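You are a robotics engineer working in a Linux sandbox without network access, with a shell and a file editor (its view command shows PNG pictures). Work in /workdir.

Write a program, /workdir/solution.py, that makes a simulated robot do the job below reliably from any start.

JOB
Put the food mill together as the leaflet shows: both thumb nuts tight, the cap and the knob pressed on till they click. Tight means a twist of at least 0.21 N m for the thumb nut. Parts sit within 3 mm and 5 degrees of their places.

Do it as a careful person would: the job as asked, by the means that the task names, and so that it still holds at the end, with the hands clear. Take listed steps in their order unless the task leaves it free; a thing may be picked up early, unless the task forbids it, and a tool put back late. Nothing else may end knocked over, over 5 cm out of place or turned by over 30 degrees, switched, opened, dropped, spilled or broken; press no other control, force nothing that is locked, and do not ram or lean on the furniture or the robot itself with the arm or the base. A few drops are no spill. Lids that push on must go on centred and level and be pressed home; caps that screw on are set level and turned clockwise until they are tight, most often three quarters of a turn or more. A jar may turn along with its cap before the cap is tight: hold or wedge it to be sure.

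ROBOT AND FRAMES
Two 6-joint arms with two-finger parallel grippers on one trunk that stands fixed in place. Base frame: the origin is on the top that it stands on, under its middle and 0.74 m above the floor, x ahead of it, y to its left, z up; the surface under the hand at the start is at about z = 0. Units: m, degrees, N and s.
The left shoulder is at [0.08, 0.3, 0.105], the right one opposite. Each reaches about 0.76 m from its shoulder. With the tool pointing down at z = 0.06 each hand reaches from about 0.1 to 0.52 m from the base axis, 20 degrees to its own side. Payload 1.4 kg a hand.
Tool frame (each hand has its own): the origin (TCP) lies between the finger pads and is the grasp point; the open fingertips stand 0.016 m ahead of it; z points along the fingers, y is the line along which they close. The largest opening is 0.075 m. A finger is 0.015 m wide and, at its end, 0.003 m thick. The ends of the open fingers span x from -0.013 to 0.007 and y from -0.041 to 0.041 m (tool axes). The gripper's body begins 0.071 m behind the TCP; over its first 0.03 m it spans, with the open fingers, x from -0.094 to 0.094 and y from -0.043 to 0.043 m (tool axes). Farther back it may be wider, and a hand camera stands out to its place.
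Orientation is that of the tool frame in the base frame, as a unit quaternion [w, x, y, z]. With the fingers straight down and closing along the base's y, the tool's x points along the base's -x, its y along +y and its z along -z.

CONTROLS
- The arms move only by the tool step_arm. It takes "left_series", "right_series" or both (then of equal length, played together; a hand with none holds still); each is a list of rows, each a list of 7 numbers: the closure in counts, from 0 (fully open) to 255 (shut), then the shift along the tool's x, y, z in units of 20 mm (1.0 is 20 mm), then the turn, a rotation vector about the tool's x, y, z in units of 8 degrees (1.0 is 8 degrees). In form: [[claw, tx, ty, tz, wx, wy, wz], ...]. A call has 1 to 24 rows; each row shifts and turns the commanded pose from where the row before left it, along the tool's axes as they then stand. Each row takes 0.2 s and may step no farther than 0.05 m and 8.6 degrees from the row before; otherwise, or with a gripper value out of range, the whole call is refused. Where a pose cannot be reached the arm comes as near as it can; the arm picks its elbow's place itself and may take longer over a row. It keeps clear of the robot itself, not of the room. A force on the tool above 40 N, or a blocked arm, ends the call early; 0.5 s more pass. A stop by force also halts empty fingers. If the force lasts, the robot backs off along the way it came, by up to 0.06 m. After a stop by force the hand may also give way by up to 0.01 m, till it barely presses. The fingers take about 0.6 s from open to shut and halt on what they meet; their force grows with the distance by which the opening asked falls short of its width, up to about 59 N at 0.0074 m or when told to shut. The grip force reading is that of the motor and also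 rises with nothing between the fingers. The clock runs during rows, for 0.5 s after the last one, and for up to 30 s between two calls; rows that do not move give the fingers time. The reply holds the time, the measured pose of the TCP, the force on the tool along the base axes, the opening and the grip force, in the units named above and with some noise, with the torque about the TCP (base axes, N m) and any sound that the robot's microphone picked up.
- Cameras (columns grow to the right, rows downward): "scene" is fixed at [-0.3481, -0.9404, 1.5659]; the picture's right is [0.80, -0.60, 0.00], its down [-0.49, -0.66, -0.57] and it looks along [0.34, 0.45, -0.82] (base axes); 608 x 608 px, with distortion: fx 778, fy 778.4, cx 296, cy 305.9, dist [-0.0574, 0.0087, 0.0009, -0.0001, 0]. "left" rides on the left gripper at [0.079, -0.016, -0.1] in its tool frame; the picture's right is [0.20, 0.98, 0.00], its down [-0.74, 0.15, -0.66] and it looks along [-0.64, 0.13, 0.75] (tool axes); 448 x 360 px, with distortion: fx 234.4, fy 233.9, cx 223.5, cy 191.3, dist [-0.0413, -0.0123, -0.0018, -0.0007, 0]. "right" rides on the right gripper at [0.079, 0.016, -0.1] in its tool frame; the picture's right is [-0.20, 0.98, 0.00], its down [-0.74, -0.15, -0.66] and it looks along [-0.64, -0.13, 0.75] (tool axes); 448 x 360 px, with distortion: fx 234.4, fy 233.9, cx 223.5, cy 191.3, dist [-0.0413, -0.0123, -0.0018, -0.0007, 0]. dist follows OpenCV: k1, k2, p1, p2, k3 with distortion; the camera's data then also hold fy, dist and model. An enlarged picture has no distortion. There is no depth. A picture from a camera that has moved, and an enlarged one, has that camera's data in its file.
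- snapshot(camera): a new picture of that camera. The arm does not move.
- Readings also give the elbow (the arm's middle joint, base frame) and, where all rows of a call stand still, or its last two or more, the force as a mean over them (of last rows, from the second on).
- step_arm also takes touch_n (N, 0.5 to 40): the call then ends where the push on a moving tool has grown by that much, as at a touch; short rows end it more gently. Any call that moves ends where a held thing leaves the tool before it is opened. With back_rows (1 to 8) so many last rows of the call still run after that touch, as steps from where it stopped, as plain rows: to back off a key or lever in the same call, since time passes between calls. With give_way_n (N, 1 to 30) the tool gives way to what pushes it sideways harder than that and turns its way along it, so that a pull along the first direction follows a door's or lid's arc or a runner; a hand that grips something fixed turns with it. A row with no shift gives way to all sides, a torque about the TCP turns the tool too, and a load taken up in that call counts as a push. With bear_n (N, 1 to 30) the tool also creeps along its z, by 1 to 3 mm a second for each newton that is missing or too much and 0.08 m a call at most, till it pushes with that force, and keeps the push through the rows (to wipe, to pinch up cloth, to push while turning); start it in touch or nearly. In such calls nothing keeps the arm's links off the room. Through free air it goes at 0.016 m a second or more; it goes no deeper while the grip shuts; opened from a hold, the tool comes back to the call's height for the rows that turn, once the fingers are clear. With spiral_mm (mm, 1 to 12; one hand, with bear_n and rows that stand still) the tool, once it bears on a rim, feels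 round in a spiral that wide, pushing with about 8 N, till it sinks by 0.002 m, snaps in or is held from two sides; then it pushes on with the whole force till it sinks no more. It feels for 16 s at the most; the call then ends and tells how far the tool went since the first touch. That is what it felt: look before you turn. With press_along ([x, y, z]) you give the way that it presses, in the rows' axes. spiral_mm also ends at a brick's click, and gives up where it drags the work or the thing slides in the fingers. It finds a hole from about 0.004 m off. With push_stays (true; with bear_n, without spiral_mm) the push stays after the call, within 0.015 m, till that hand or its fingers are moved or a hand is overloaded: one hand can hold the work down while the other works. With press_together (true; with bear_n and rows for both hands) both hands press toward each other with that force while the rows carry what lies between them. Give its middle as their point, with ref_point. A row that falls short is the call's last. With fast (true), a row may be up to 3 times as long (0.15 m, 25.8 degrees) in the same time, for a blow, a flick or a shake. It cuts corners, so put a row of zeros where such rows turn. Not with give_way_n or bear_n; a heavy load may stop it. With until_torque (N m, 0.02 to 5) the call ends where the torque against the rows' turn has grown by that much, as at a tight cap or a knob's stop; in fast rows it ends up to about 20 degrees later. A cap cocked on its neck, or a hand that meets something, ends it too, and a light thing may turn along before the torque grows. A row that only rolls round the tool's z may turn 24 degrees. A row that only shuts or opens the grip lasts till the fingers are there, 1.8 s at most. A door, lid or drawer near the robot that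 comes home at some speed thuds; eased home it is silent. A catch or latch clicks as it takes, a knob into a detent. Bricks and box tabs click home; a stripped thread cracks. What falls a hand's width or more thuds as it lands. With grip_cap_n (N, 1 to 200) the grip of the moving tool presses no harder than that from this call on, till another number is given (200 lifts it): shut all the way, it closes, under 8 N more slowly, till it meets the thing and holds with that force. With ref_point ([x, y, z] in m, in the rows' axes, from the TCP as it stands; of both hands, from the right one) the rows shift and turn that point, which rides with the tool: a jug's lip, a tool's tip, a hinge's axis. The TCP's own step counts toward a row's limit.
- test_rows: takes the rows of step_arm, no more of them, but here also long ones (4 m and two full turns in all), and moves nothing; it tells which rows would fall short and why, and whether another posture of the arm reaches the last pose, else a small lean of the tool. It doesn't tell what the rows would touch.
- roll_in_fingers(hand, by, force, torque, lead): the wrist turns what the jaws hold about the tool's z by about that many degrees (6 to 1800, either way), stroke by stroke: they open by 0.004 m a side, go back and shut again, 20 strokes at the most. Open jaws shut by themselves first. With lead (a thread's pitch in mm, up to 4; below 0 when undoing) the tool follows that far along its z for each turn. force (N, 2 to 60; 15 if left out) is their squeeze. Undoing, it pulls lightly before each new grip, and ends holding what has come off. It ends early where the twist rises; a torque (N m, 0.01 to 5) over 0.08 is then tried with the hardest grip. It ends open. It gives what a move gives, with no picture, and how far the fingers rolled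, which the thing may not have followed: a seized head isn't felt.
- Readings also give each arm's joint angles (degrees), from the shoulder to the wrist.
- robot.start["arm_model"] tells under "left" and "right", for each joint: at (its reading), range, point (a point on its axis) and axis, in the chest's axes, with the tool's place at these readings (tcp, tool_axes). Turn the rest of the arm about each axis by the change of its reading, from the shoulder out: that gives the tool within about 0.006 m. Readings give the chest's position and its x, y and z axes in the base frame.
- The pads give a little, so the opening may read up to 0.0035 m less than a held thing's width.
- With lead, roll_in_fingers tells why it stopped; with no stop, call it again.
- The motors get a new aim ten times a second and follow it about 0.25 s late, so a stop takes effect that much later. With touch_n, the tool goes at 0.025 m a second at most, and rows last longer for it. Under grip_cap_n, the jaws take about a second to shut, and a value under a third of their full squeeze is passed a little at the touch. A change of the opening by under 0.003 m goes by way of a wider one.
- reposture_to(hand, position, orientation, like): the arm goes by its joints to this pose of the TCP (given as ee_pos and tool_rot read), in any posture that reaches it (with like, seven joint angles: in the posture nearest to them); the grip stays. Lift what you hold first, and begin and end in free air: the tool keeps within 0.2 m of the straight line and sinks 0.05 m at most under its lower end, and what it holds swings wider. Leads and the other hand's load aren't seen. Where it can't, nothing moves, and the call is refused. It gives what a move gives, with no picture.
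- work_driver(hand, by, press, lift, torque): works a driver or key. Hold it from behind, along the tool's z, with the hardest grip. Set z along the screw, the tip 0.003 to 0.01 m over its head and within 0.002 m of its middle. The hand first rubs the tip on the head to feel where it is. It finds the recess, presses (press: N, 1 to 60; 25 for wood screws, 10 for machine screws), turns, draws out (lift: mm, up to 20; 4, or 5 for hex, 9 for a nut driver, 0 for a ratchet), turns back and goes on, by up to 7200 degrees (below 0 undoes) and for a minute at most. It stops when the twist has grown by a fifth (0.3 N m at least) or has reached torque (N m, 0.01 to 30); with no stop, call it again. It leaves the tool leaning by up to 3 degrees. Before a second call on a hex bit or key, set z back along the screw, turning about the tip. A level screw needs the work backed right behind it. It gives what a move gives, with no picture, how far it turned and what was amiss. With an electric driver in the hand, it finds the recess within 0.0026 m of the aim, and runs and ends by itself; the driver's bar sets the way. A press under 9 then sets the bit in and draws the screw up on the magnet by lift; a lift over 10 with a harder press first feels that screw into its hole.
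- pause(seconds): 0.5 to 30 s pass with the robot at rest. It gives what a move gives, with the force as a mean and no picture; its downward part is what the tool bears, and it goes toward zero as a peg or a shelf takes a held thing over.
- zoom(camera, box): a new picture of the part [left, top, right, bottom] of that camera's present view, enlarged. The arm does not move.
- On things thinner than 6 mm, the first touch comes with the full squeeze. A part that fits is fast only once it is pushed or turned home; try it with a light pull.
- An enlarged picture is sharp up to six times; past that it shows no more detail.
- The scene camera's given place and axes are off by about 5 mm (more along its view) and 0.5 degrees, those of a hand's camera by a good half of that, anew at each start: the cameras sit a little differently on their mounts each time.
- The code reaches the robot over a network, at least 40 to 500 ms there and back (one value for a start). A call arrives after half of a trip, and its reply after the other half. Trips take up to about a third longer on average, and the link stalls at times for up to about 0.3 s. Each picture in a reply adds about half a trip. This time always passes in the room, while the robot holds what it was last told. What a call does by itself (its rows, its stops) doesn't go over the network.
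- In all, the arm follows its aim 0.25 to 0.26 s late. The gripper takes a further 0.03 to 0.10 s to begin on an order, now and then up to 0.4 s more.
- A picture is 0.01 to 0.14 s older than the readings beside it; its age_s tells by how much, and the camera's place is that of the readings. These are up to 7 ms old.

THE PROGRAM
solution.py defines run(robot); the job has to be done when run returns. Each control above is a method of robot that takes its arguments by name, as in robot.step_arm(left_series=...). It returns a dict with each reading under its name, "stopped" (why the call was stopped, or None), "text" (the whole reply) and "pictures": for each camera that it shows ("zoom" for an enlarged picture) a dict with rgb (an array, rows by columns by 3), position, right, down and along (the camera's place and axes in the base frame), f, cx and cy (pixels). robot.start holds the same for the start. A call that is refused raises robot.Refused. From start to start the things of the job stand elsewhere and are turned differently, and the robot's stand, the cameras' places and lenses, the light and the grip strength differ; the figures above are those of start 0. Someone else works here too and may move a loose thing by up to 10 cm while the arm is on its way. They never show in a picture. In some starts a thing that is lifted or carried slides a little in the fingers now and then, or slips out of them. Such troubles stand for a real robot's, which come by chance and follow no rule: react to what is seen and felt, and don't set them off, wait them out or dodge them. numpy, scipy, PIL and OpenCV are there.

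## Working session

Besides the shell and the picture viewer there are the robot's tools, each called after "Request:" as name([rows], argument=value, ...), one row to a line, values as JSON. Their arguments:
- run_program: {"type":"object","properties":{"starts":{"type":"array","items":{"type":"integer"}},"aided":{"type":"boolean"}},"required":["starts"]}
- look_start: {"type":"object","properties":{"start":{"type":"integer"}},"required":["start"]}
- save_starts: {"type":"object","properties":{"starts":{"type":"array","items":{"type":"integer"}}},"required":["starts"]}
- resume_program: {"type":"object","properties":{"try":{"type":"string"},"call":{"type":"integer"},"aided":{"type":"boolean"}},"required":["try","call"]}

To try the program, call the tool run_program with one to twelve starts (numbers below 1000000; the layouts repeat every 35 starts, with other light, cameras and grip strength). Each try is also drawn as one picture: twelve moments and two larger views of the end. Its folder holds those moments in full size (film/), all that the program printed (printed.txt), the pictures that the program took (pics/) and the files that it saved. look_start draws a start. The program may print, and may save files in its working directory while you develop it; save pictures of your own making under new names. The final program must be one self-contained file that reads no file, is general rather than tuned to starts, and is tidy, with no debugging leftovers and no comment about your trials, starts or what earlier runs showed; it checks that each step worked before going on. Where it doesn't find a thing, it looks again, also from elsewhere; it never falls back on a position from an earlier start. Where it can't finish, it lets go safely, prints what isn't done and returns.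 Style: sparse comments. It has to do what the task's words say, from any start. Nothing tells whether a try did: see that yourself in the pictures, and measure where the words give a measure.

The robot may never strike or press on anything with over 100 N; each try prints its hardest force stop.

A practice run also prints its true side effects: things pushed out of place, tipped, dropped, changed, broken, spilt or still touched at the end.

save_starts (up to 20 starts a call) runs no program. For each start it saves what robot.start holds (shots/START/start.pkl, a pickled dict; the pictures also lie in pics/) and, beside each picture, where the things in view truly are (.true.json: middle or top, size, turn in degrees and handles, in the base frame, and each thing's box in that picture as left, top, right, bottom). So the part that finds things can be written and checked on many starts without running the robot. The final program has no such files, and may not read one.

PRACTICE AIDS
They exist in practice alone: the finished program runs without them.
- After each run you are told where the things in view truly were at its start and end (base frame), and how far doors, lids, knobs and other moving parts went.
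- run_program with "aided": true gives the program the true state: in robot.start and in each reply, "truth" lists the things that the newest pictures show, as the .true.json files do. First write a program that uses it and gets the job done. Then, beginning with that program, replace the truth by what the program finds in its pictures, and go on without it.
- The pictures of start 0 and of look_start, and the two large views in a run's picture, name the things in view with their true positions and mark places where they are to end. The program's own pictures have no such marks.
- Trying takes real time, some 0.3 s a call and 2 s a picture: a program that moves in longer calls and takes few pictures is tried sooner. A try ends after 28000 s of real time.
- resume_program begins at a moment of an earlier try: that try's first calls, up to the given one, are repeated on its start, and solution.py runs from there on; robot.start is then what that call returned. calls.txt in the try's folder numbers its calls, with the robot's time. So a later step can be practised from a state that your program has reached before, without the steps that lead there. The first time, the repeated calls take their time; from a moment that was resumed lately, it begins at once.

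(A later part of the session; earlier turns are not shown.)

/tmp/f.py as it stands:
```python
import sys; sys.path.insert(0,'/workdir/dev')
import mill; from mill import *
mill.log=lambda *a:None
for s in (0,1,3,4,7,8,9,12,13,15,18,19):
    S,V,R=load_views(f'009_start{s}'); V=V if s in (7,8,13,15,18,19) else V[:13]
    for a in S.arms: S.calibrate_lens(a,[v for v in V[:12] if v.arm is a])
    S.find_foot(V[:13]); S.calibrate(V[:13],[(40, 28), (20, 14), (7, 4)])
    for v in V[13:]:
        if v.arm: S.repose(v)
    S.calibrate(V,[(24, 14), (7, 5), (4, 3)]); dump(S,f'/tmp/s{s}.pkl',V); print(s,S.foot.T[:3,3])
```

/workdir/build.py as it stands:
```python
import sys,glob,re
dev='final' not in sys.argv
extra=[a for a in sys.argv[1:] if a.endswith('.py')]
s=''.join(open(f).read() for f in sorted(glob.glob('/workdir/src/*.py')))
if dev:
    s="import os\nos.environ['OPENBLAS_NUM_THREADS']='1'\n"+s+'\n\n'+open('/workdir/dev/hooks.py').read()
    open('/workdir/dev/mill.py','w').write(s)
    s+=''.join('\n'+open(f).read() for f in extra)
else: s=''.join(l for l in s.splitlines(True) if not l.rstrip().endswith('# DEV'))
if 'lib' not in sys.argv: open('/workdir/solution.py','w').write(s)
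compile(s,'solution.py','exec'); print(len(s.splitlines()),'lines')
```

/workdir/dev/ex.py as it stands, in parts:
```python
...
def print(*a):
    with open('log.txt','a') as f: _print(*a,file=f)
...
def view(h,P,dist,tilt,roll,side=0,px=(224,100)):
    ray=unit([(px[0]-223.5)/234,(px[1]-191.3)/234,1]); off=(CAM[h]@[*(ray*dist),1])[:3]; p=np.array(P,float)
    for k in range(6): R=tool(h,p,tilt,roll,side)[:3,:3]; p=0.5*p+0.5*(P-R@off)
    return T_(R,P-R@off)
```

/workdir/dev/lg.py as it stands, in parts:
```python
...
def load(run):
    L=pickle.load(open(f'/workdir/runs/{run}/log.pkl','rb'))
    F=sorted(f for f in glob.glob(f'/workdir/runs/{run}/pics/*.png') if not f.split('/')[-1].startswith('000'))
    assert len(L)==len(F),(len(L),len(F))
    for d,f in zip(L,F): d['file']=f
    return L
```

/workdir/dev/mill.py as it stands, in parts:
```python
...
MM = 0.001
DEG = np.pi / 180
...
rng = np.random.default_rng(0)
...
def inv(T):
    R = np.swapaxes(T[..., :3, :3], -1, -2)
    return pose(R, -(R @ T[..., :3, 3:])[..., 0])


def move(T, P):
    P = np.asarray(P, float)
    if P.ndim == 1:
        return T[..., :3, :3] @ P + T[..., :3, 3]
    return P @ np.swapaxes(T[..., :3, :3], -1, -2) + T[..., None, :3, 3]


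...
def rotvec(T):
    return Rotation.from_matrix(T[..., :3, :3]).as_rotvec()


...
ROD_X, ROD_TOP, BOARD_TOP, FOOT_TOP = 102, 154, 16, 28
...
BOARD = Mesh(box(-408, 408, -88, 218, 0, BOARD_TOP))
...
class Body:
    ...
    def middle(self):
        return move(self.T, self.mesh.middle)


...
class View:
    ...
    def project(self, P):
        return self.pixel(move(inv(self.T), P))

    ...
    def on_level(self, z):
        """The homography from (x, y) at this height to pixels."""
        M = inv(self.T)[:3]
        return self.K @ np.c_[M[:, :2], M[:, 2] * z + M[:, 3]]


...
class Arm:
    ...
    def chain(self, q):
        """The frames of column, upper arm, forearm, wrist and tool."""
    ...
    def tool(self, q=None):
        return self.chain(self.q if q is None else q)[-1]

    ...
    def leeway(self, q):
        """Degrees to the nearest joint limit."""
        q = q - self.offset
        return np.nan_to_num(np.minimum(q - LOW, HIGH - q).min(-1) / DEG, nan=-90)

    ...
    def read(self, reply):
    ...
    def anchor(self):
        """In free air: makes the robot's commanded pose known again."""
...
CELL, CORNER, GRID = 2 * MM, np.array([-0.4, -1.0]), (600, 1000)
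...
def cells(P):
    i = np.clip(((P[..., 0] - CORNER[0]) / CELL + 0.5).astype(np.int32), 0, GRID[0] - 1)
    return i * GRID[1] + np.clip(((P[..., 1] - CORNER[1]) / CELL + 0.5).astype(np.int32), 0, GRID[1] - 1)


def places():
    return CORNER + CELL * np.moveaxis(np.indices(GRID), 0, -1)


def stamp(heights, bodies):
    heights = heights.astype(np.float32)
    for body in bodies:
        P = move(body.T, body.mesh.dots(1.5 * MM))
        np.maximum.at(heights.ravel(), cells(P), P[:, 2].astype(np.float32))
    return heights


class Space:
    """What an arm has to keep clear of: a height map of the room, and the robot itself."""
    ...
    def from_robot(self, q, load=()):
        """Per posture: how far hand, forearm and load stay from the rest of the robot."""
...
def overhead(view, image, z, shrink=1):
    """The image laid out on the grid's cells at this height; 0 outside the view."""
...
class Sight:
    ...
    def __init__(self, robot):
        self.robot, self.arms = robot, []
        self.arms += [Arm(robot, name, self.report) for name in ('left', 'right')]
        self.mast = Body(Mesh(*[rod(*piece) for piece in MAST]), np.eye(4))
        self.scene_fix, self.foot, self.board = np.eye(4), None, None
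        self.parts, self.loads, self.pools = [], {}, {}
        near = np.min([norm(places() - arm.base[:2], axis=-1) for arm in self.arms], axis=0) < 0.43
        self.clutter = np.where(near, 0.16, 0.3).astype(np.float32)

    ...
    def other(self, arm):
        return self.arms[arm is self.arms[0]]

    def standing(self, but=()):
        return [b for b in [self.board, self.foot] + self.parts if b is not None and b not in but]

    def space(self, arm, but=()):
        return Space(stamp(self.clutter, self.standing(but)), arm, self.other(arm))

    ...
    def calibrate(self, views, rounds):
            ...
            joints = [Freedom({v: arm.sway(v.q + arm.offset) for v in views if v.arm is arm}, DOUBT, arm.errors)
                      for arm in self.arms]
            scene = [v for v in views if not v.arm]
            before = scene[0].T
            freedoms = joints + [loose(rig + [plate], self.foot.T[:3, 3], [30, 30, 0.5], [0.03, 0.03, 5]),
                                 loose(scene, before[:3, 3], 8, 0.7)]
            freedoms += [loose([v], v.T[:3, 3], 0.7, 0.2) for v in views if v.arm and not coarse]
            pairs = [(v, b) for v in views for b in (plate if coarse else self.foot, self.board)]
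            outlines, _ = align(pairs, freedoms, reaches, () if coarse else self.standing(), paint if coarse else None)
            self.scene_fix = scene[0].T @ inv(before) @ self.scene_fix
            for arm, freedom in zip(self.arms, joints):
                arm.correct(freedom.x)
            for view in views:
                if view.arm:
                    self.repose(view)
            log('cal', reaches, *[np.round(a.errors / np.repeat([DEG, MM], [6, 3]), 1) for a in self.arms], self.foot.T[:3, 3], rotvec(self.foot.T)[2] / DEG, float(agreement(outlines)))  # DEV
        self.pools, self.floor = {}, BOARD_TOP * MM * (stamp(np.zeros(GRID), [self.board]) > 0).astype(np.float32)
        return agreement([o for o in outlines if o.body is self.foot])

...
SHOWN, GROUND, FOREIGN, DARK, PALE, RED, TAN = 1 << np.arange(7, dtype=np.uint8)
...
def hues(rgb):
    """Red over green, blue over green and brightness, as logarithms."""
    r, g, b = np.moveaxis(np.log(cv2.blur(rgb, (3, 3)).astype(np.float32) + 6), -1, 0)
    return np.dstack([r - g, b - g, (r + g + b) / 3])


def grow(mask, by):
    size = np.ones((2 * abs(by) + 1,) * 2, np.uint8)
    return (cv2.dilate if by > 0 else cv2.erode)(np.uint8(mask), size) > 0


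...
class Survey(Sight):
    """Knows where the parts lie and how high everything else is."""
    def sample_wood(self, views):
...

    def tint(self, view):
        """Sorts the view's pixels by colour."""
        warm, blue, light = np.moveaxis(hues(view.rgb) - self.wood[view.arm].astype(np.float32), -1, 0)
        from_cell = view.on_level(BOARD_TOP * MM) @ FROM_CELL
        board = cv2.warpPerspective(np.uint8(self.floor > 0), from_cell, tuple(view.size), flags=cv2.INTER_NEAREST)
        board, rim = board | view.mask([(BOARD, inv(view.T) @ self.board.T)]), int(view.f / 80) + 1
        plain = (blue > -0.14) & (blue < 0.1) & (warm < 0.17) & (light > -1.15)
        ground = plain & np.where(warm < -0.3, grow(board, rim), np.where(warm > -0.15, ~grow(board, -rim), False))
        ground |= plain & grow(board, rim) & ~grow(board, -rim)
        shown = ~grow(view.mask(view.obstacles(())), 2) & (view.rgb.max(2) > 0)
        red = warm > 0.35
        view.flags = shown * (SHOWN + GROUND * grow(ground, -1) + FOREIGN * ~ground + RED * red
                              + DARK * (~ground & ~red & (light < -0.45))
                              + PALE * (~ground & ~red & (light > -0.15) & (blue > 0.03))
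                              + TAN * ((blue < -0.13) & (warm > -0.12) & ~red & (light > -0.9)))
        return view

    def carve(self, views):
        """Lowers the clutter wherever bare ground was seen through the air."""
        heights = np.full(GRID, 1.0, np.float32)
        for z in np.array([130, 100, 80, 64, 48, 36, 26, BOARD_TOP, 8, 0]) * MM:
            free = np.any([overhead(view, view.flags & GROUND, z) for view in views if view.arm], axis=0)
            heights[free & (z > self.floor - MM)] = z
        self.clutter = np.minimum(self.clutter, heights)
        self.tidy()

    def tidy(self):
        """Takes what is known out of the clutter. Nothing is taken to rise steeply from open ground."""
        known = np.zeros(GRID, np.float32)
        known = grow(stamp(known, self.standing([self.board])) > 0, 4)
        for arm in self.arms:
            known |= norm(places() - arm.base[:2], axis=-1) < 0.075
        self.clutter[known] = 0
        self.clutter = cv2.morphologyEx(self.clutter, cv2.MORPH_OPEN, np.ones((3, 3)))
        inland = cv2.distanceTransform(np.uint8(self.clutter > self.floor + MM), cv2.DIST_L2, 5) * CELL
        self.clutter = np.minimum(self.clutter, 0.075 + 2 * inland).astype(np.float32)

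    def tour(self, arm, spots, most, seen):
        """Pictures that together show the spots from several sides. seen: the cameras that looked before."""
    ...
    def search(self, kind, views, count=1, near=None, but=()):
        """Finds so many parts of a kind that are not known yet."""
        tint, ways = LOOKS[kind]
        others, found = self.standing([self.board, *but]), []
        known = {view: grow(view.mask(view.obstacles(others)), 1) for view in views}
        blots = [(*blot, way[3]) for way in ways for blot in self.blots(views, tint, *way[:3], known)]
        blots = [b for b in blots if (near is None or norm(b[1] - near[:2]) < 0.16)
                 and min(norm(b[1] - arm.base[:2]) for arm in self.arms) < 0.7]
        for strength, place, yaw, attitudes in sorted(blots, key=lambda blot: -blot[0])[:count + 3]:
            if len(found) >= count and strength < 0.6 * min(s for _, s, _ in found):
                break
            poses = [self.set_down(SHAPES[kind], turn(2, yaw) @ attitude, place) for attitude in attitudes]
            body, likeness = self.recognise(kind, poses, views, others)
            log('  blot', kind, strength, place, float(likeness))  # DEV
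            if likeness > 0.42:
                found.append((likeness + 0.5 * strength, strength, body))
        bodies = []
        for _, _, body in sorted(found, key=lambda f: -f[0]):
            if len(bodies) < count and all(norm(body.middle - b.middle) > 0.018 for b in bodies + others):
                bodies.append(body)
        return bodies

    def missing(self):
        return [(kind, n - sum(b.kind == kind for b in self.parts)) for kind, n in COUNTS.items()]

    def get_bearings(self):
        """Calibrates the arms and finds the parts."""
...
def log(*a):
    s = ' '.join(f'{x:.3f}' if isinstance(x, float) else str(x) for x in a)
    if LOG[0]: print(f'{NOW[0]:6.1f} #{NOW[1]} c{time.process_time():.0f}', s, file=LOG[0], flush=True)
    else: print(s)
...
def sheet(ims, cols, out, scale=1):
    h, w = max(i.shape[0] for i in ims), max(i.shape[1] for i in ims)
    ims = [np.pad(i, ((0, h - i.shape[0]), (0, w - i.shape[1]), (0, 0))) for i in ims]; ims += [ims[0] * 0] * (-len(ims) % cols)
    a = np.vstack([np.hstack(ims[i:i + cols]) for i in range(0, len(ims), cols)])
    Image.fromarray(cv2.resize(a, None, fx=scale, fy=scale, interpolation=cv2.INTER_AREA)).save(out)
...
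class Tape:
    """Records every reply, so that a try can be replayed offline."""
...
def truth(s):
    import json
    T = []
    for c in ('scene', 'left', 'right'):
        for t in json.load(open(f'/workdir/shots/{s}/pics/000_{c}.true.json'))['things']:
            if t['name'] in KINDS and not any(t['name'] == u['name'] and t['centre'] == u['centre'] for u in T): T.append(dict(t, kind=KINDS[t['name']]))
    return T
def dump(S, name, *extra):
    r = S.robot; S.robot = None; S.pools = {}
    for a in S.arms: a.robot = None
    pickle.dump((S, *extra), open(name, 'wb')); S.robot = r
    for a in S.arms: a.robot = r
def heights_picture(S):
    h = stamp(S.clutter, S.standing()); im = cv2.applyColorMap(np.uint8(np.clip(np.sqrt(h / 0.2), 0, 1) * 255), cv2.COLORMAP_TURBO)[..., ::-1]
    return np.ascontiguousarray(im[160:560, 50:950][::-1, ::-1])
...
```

View /tmp/o.png

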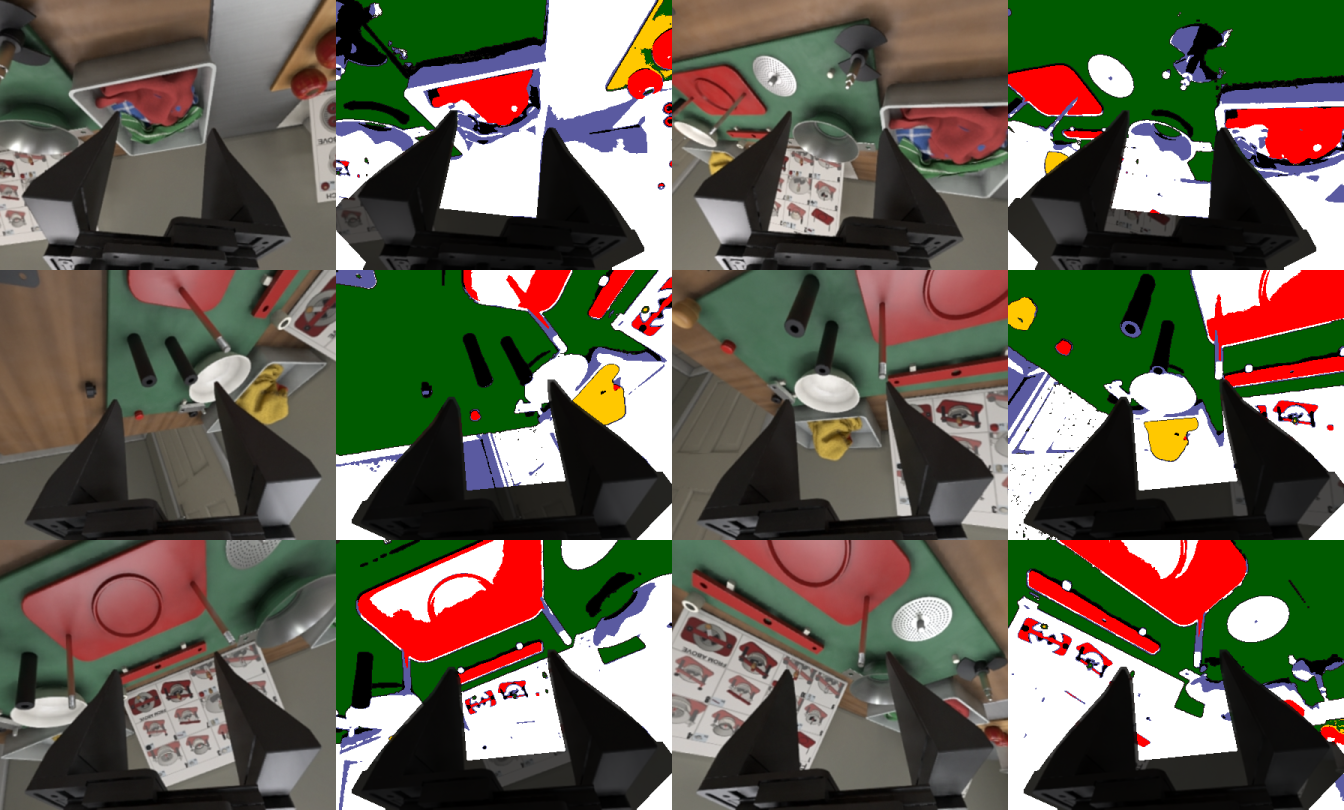

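View /tmp/h.png

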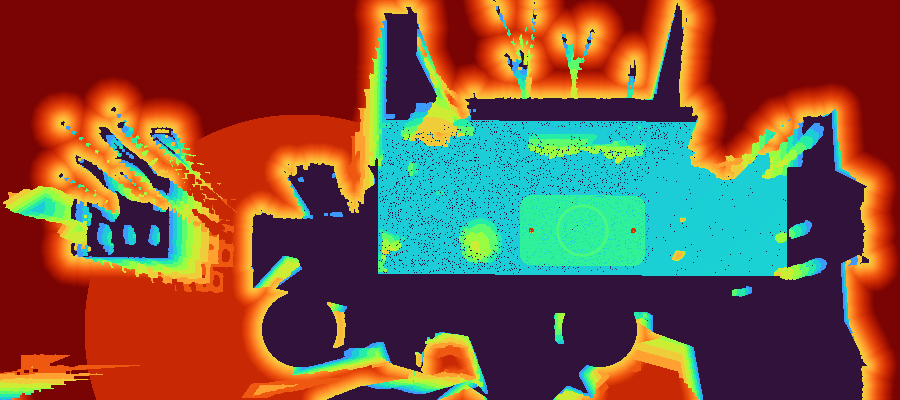

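```bash
cd /workdir && cat > /tmp/g.py <<'E'
import sys; sys.path.insert(0,'/workdir/dev')
import mill; from mill import *
ims=[]
for s in (8,7,19,3):
    S,V=pickle.load(open(f'/tmp/s{s}.pkl','rb')); S.sample_wood(V)
    v=V[3]; h=hues(v.rgb)-S.wood[v.arm]
    ims+=[v.rgb,np.uint8(np.clip(np.dstack([h[...,0]*500+128]*3),0,255)),np.uint8(np.clip(np.dstack([h[...,1]*500+128]*3),0,255)),np.uint8(np.clip(np.dstack([(h[...,1]-h[...,0])*300+128]*3),0,255))]
    for P in ([.25,.27,0],[.275,.27,0.0],[.285,.27,.02],[.282,.27,.04],[.28,.27,.055]):
        x,y=v.project(np.array(P)).astype(int); print(s,P,h[max(y,0),x])
sheet([i[:200] for i in ims],4,'/tmp/o.png',0.75)
E
python3 /tmp/g.py
```

```text
8 [0.25, 0.27, 0] [-0.002 -0.017 -0.212]
8 [0.275, 0.27, 0.0] [-0.017  0.019 -0.668]
8 [0.285, 0.27, 0.02] [-0.128  0.127 -0.489]
8 [0.282, 0.27, 0.04] [-0.143  0.144 -0.337]
8 [0.28, 0.27, 0.055] [-0.164  0.141 -0.371]
7 [0.25, 0.27, 0] [ 0.018 -0.027 -0.19 ]
7 [0.275, 0.27, 0.0] [ 0.01   0.024 -0.611]
7 [0.285, 0.27, 0.02] [-0.148  0.135 -0.367]
7 [0.282, 0.27, 0.04] [-0.155  0.16  -0.195]
7 [0.28, 0.27, 0.055] [-0.161  0.154 -0.241]
19 [0.25, 0.27, 0] [ 0.001 -0.008 -0.122]
19 [0.275, 0.27, 0.0] [-0.014  0.046 -0.525]
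19 [0.285, 0.27, 0.02] [-0.138  0.129 -0.202]
19 [0.282, 0.27, 0.04] [-0.157  0.129 -0.118]
19 [0.28, 0.27, 0.055] [-0.186  0.169  0.018]
3 [0.25, 0.27, 0] [-0.014  0.    -0.035]
3 [0.275, 0.27, 0.0] [ 0.003  0.005 -0.374]
3 [0.285, 0.27, 0.02] [-0.163  0.158 -0.249]
3 [0.282, 0.27, 0.04] [-0.174  0.168 -0.065]
3 [0.28, 0.27, 0.055] [-0.187  0.162 -0.027]
```

View /tmp/o.png

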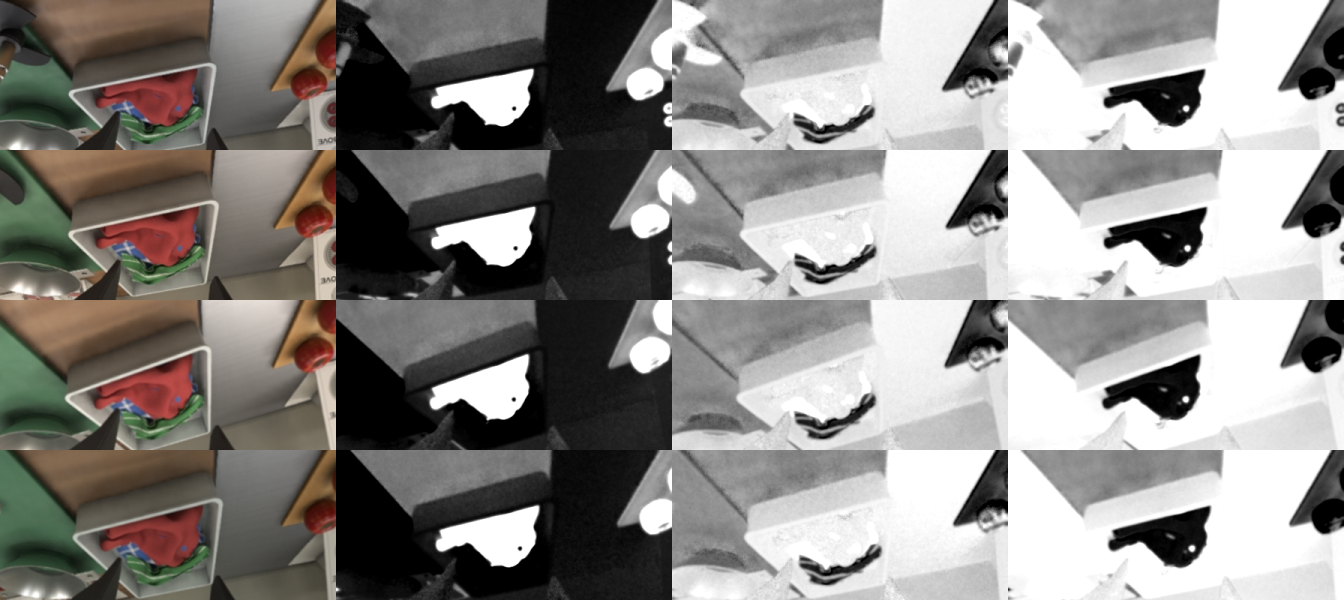

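```bash
cd /workdir && python3 - <<'E'
s=open('/workdir/src/70_survey.py').read()
i=s.index("        from_cell = view.on_level"); j=s.index("        shown = ~grow")
s=s[:i]+'''        board, rim = self.shows_board(view, 0) | self.shows_board(view, BOARD_TOP * MM), int(view.f / 80) + 1
        plain = (blue > -0.14) & (blue < 0.1) & (warm < 0.17) & (light > -1.15)
        green, wood = (warm < -0.33) & grow(board, rim), (blue - warm < 0.15) & ~grow(board, -rim)
        ground = plain & (green | wood | grow(board, rim) & ~grow(board, -rim))
        _, labels, stats, _ = cv2.connectedComponentsWithStats(np.uint8(grow(ground, -1)), connectivity=4)
        wide = (labels > 0) & (stats[labels, cv2.CC_STAT_AREA] > 1500)
'''+s[j:]
s=s.replace("GROUND * grow(ground, -1)","GROUND * wide")
s=s.replace('''    def tint(self, view):''','''    def shows_board(self, view, z):
        back = np.linalg.inv(view.on_level(z)).astype(np.float32)
        v, u = np.indices(view.size[::-1], np.float32)
        x, y, w = [a * u + b * v + c for a, b, c in back]
        return (w > 0) & (self.floor.ravel()[cells(np.dstack([x, y]) / np.maximum(w, 0.1)[..., None])] > 0)

    def tint(self, view):''')
s=s.replace('''            free = np.any([overhead(view, view.flags & GROUND, z) for view in views if view.arm], axis=0)
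            heights[free & (z > self.floor - MM)] = z
''','''            votes, looks = np.zeros((2, *GRID), np.uint8)
            for flags in (overhead(view, view.flags, z) for view in views if view.arm):
                votes += flags & GROUND > 0
                looks += flags & SHOWN
            heights[(votes > looks // 5) & (z > self.floor - MM)] = z
''')
s=s.replace("known = grow(stamp(known, self.standing([self.board])) > 0, 4)","known = grow(stamp(known, self.standing()) > 0, 4)")
s=s.replace("others, found = self.standing([self.board, *but]), []","others, found = self.standing(but), []")
s=s.replace("        known = np.zeros(GRID, np.float32)\n        known = grow(stamp(known,","        known = grow(stamp(np.zeros(GRID),")
s=s.replace("0.075 + 2 * inland).astype(np.float32)","0.075 + 2 * inland).clip(self.floor).astype(np.float32)")
open('/workdir/src/70_survey.py','w').write(s)
s=open('/workdir/src/60_sight.py').read()
s=s.replace("""        self.pools, self.floor = {}, BOARD_TOP * MM * (stamp(np.zeros(GRID), [self.board]) > 0).astype(np.float32)
""","""        spots = (places() - self.board.middle[:2]) @ self.board.T[:2, :2]
        self.floor = np.float32(BOARD_TOP * MM * (abs(spots) < np.ptp(BOARD.points, axis=0)[:2] / 2).all(2))
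        self.pools = {}
""")
s=s.replace("for b in [self.board, self.foot] + self.parts if","for b in [self.foot] + self.parts if")
s=s.replace("() if coarse else self.standing()","() if coarse else self.standing() + [self.board]")
open('/workdir/src/60_sight.py','w').write(s)
s=open('/workdir/src/50_space.py').read()
s=s.replace("""    return heights


class""","""    return cv2.morphologyEx(heights, cv2.MORPH_CLOSE, np.ones((3, 3)))


class""")
open('/workdir/src/50_space.py','w').write(s)
E
python3 build.py lib; python3 /tmp/f.py >/dev/null; cat > /tmp/g.py <<'E'
import sys; sys.path.insert(0,'/workdir/dev')
import mill; from mill import *
ims=[]
for s in (8,7,13,18):
    S,V=pickle.load(open(f'/tmp/s{s}.pkl','rb'))
    S.sample_wood(V); t=time.time(); S.carve([S.tint(v) for v in V]); print(time.time()-t)
    ims.append(heights_picture(S))
sheet(ims,2,'/tmp/h.png',.8)
E
python3 /tmp/g.py 8
```

```text
1310 lines
3.641951084136963
3.5650036334991455
3.9104270935058594
3.746351718902588
```

View /tmp/h.png

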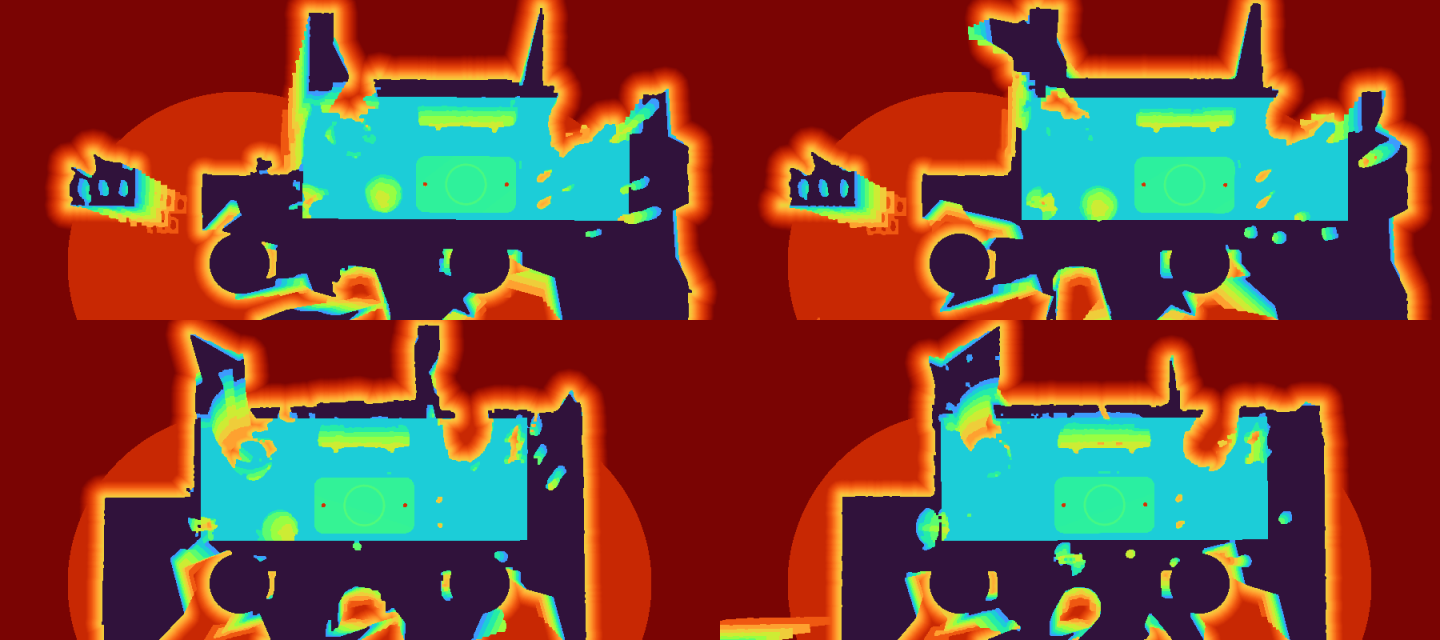

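```bash
cd /workdir && python3 - <<'E'
s=open('/workdir/src/60_sight.py').read()
s=s.replace("return Space(stamp(self.clutter, self.standing(but)), arm, self.other(arm))","return Space(stamp(np.maximum(self.clutter, self.ceiling), self.standing(but)), arm, self.other(arm))")
s=s.replace("        self.parts, self.loads, self.pools = [], {}, {}\n","        self.parts, self.loads, self.pools, self.ceiling = [], {}, {}, 0.115\n")
open('/workdir/src/60_sight.py','w').write(s)
E
cat > dev/run_cal.py <<'E'
def run(robot):
    robot = Tape(robot); S = Survey(robot)
    try: views = S.get_bearings()
    except Exception:
        import traceback; log(traceback.format_exc()); print('FAILED'); return
    dump(S, 'state.pkl', views)
    for arm in S.arms[1:]:
        q = rng.uniform([-60, -50, 90, -45, -45, -110], [60, 40, 172, 45, 45, 110], (6000, 6)) * DEG; q[:, 3] = np.pi - q[:, 1] - q[:, 2] - q[:, 3]
        T = arm.chain(q)[-1]; sp = S.space(arm); ok = (arm.leeway(q + arm.offset) > 2) & (T[:, 2, 3] > 0.02) & (T[:, 2, 3] < 0.25)
        q = q[ok]; gap = sp.from_robot(q); k = np.flatnonzero(abs(gap - 0.005) < 0.04)[:25]; arm.anchor()
        for a, g in zip(q[k], gap[k]):
            P = arm.chain(np.linspace(arm.aim, a, 21))[-1]; st = inv(P[:-1]) @ P[1:]
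            r = robot.test_rows(**{arm.name + '_series': [[0, *x] for x in np.c_[st[:, :3, 3] / 0.02, rotvec(st) / (8 * DEG)].tolist()]})
            log('T', np.round(a / DEG), round(g * 1000), r['text'][:260].replace('\n', ' | '))
E
python3 build.py dev/run_cal.py; cat > /tmp/g.py <<'E'
import sys; sys.path.insert(0,'/workdir/dev')
import mill; from mill import *
S,V=pickle.load(open(f'/tmp/s8.pkl','rb')); S.ceiling=.115
S.sample_wood(V); S.carve([S.tint(v) for v in V])
spots = move(S.board.T, np.mgrid[-0.55:0.56:0.025, -0.17:0.26:0.025, 0.01:0.02].reshape(3, -1).T)
S.go=lambda arm,q,space: print(np.round(q/DEG),arm.tool(q)[:3,3])
for arm in S.arms: t=time.time(); S.tour(arm,spots,11,[v.T for v in V[:12]]); print(time.time()-t)
for kind,n in S.missing():
    t=time.time(); b=S.search(kind,V,n); S.parts+=b; print(kind,[x.middle for x in b],[x['centre'] for x in truth(8) if x['kind']==kind],round(time.time()-t,1))
E
python3 /tmp/g.py
```

```text
1325 lines
[-24.  11.  73.  75. -18. -79.] [0.422 0.157 0.222]
[-25.  -1.  97.  82.   9. -70.] [0.269 0.133 0.176]
[-26.  21.  71.  66.  24.  15.] [0.407 0.076 0.176]
[-34.   6.  87.  81. -15. -79.] [0.322 0.13  0.177]
[-49.  17.  75.  75.  11. 105.] [0.338 0.001 0.179]
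[-57.  25.  71.  44. -13.  -4.] [ 0.36  -0.099  0.173]
[-63.  35.  61.  40. -28. -54.] [ 0.363 -0.182  0.172]
[-72.  -4. 100.  76. -26. -91.] [0.184 0.041 0.168]
[-76. -15. 110.  57.  -4. -76.] [0.105 0.002 0.185]
[-77.  23.  71.  64.  18.  51.] [ 0.144 -0.129  0.17 ]
[-90.  30.  61.  64. -23. -83.] [ 0.09  -0.192  0.173]
2.537466049194336
[-14.  11.  82.  74.  22.  16.] [ 0.376 -0.433  0.173]
[-63.  26.  63.  69.  -2.  11.] [ 0.28  -0.681  0.164]
[-34. -10. 110.  80.  26. -74.] [ 0.181 -0.518  0.176]
[-63.   0. 102.  78. -34.  92.] [ 0.306 -0.49   0.182]
[ -60.   -2.   97.   82.  -25. -105.] [ 0.235 -0.537  0.162]
[30.  8. 86. 77. 19. 29.] [ 0.35  -0.178  0.166]
[ 37. -24. 115.  85.  -5.  33.] [ 0.156 -0.192  0.156]
[ 42.  10.  79.  76.  -3. -98.] [ 0.371 -0.08   0.193]
[60.  7. 85. 78. 16. 77.] [ 0.238 -0.02   0.171]
[ 66.  29.  66.  64.  22. -85.] [0.354 0.083 0.168]
[ 67.  17.  77.  62. -23. -87.] [0.22  0.111 0.172]
2.4408037662506104
  blot bowl 0.565 [ 0.393 -0.507] 0.680
  blot bowl 0.365 [ 0.477 -0.335] 0.330
  blot bowl 0.341 [ 0.529 -0.727] 0.343
bowl [array([ 0.391, -0.513,  0.039])] [[0.392, -0.507, 0.039]] 1.5
  blot bridge 0.884 [ 0.413 -0.267] 0.697
bridge [array([ 0.409, -0.267,  0.027])] [[0.412, -0.262, 0.031]] 1.7
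  blot hopper 0.395 [0.385 0.025] 0.653
  blot hopper 0.301 [-0.235  0.733] 0.131
  blot hopper 0.264 [0.189 0.441] 0.182
  blot hopper 0.255 [-0.287 -0.787] 0.149
hopper [array([0.384, 0.019, 0.046])] [[0.38, 0.023, 0.046]] 3.6
  blot sieve 0.904 [ 0.233 -0.059] 0.925
sieve [array([ 0.235, -0.059,  0.028])] [[0.232, -0.057, 0.028]] 2.5
  blot paddle 0.487 [0.209 0.133] 0.609
  blot paddle 0.467 [0.245 0.797] 0.495
  blot paddle 0.396 [0.509 0.241] 0.511
  blot paddle 0.322 [-0.103  0.333] 0.000
paddle [array([0.211, 0.128, 0.059])] [[0.208, 0.13, 0.059]] 11.6
  blot tube 0.687 [ 0.208 -0.452] 0.912
  blot tube 0.664 [ 0.274 -0.454] 0.812
  blot tube 0.499 [-0.152  0.11 ] 0.096
  blot tube 0.499 [0.196 0.806] 0.299
  blot tube 0.496 [-0.106  0.33 ] 0.000
tube [array([ 0.207, -0.455,  0.062]), array([ 0.273, -0.453,  0.063])] [[0.272, -0.447, 0.064], [0.207, -0.447, 0.064]] 2.7
  blot crank 0.731 [ 0.389 -0.639] 0.676
  blot crank 0.523 [ 0.621 -0.491] 0.426
  blot crank 0.521 [0.441 0.081] 0.473
  blot crank 0.462 [0.401 0.153] 0.452
crank [array([ 0.39 , -0.639,  0.035])] [[0.393, -0.637, 0.042]] 4.0
  blot knob 0.606 [0.216 0.654] 0.414
  blot knob 0.602 [0.216 0.704] 0.659
  blot knob 0.591 [ 0.17 -0.65] 0.630
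  blot knob 0.561 [0.274 0.702] 0.437
knob [array([0.213, 0.709, 0.015])] [[0.17, -0.645, 0.037]] 2.7
  blot bush 0.559 [0.46  0.242] 0.564
  blot bush 0.544 [0.438 0.084] 0.727
  blot bush 0.504 [-0.102 -0.878] 0.282
  blot bush 0.478 [ 0.582 -0.248] 0.546
bush [array([0.441, 0.08 , 0.025])] [[0.472, -0.379, 0.03]] 3.7
  blot nut 0.572 [ 0.434 -0.71 ] 0.762
  blot nut 0.565 [ 0.134 -0.568] 0.757
  blot nut 0.552 [0.32  0.776] 0.433
  blot nut 0.510 [0.49  0.234] 0.560
  blot nut 0.504 [ 0.046 -0.382] 0.212
nut [array([ 0.434, -0.709,  0.009]), array([ 0.134, -0.572,  0.014])] [[0.436, -0.701, 0.009], [0.138, -0.563, 0.015]] 6.5
  blot cap 0.742 [ 0.242 -0.658] 0.923
  blot cap 0.693 [ 0.554 -0.268] 0.519
  blot cap 0.578 [ 0.256 -0.694] 0.655
  blot cap 0.551 [ 0.564 -0.316] 0.613
cap [array([ 0.244, -0.662,  0.025])] [[0.245, -0.654, 0.025]] 4.9
```

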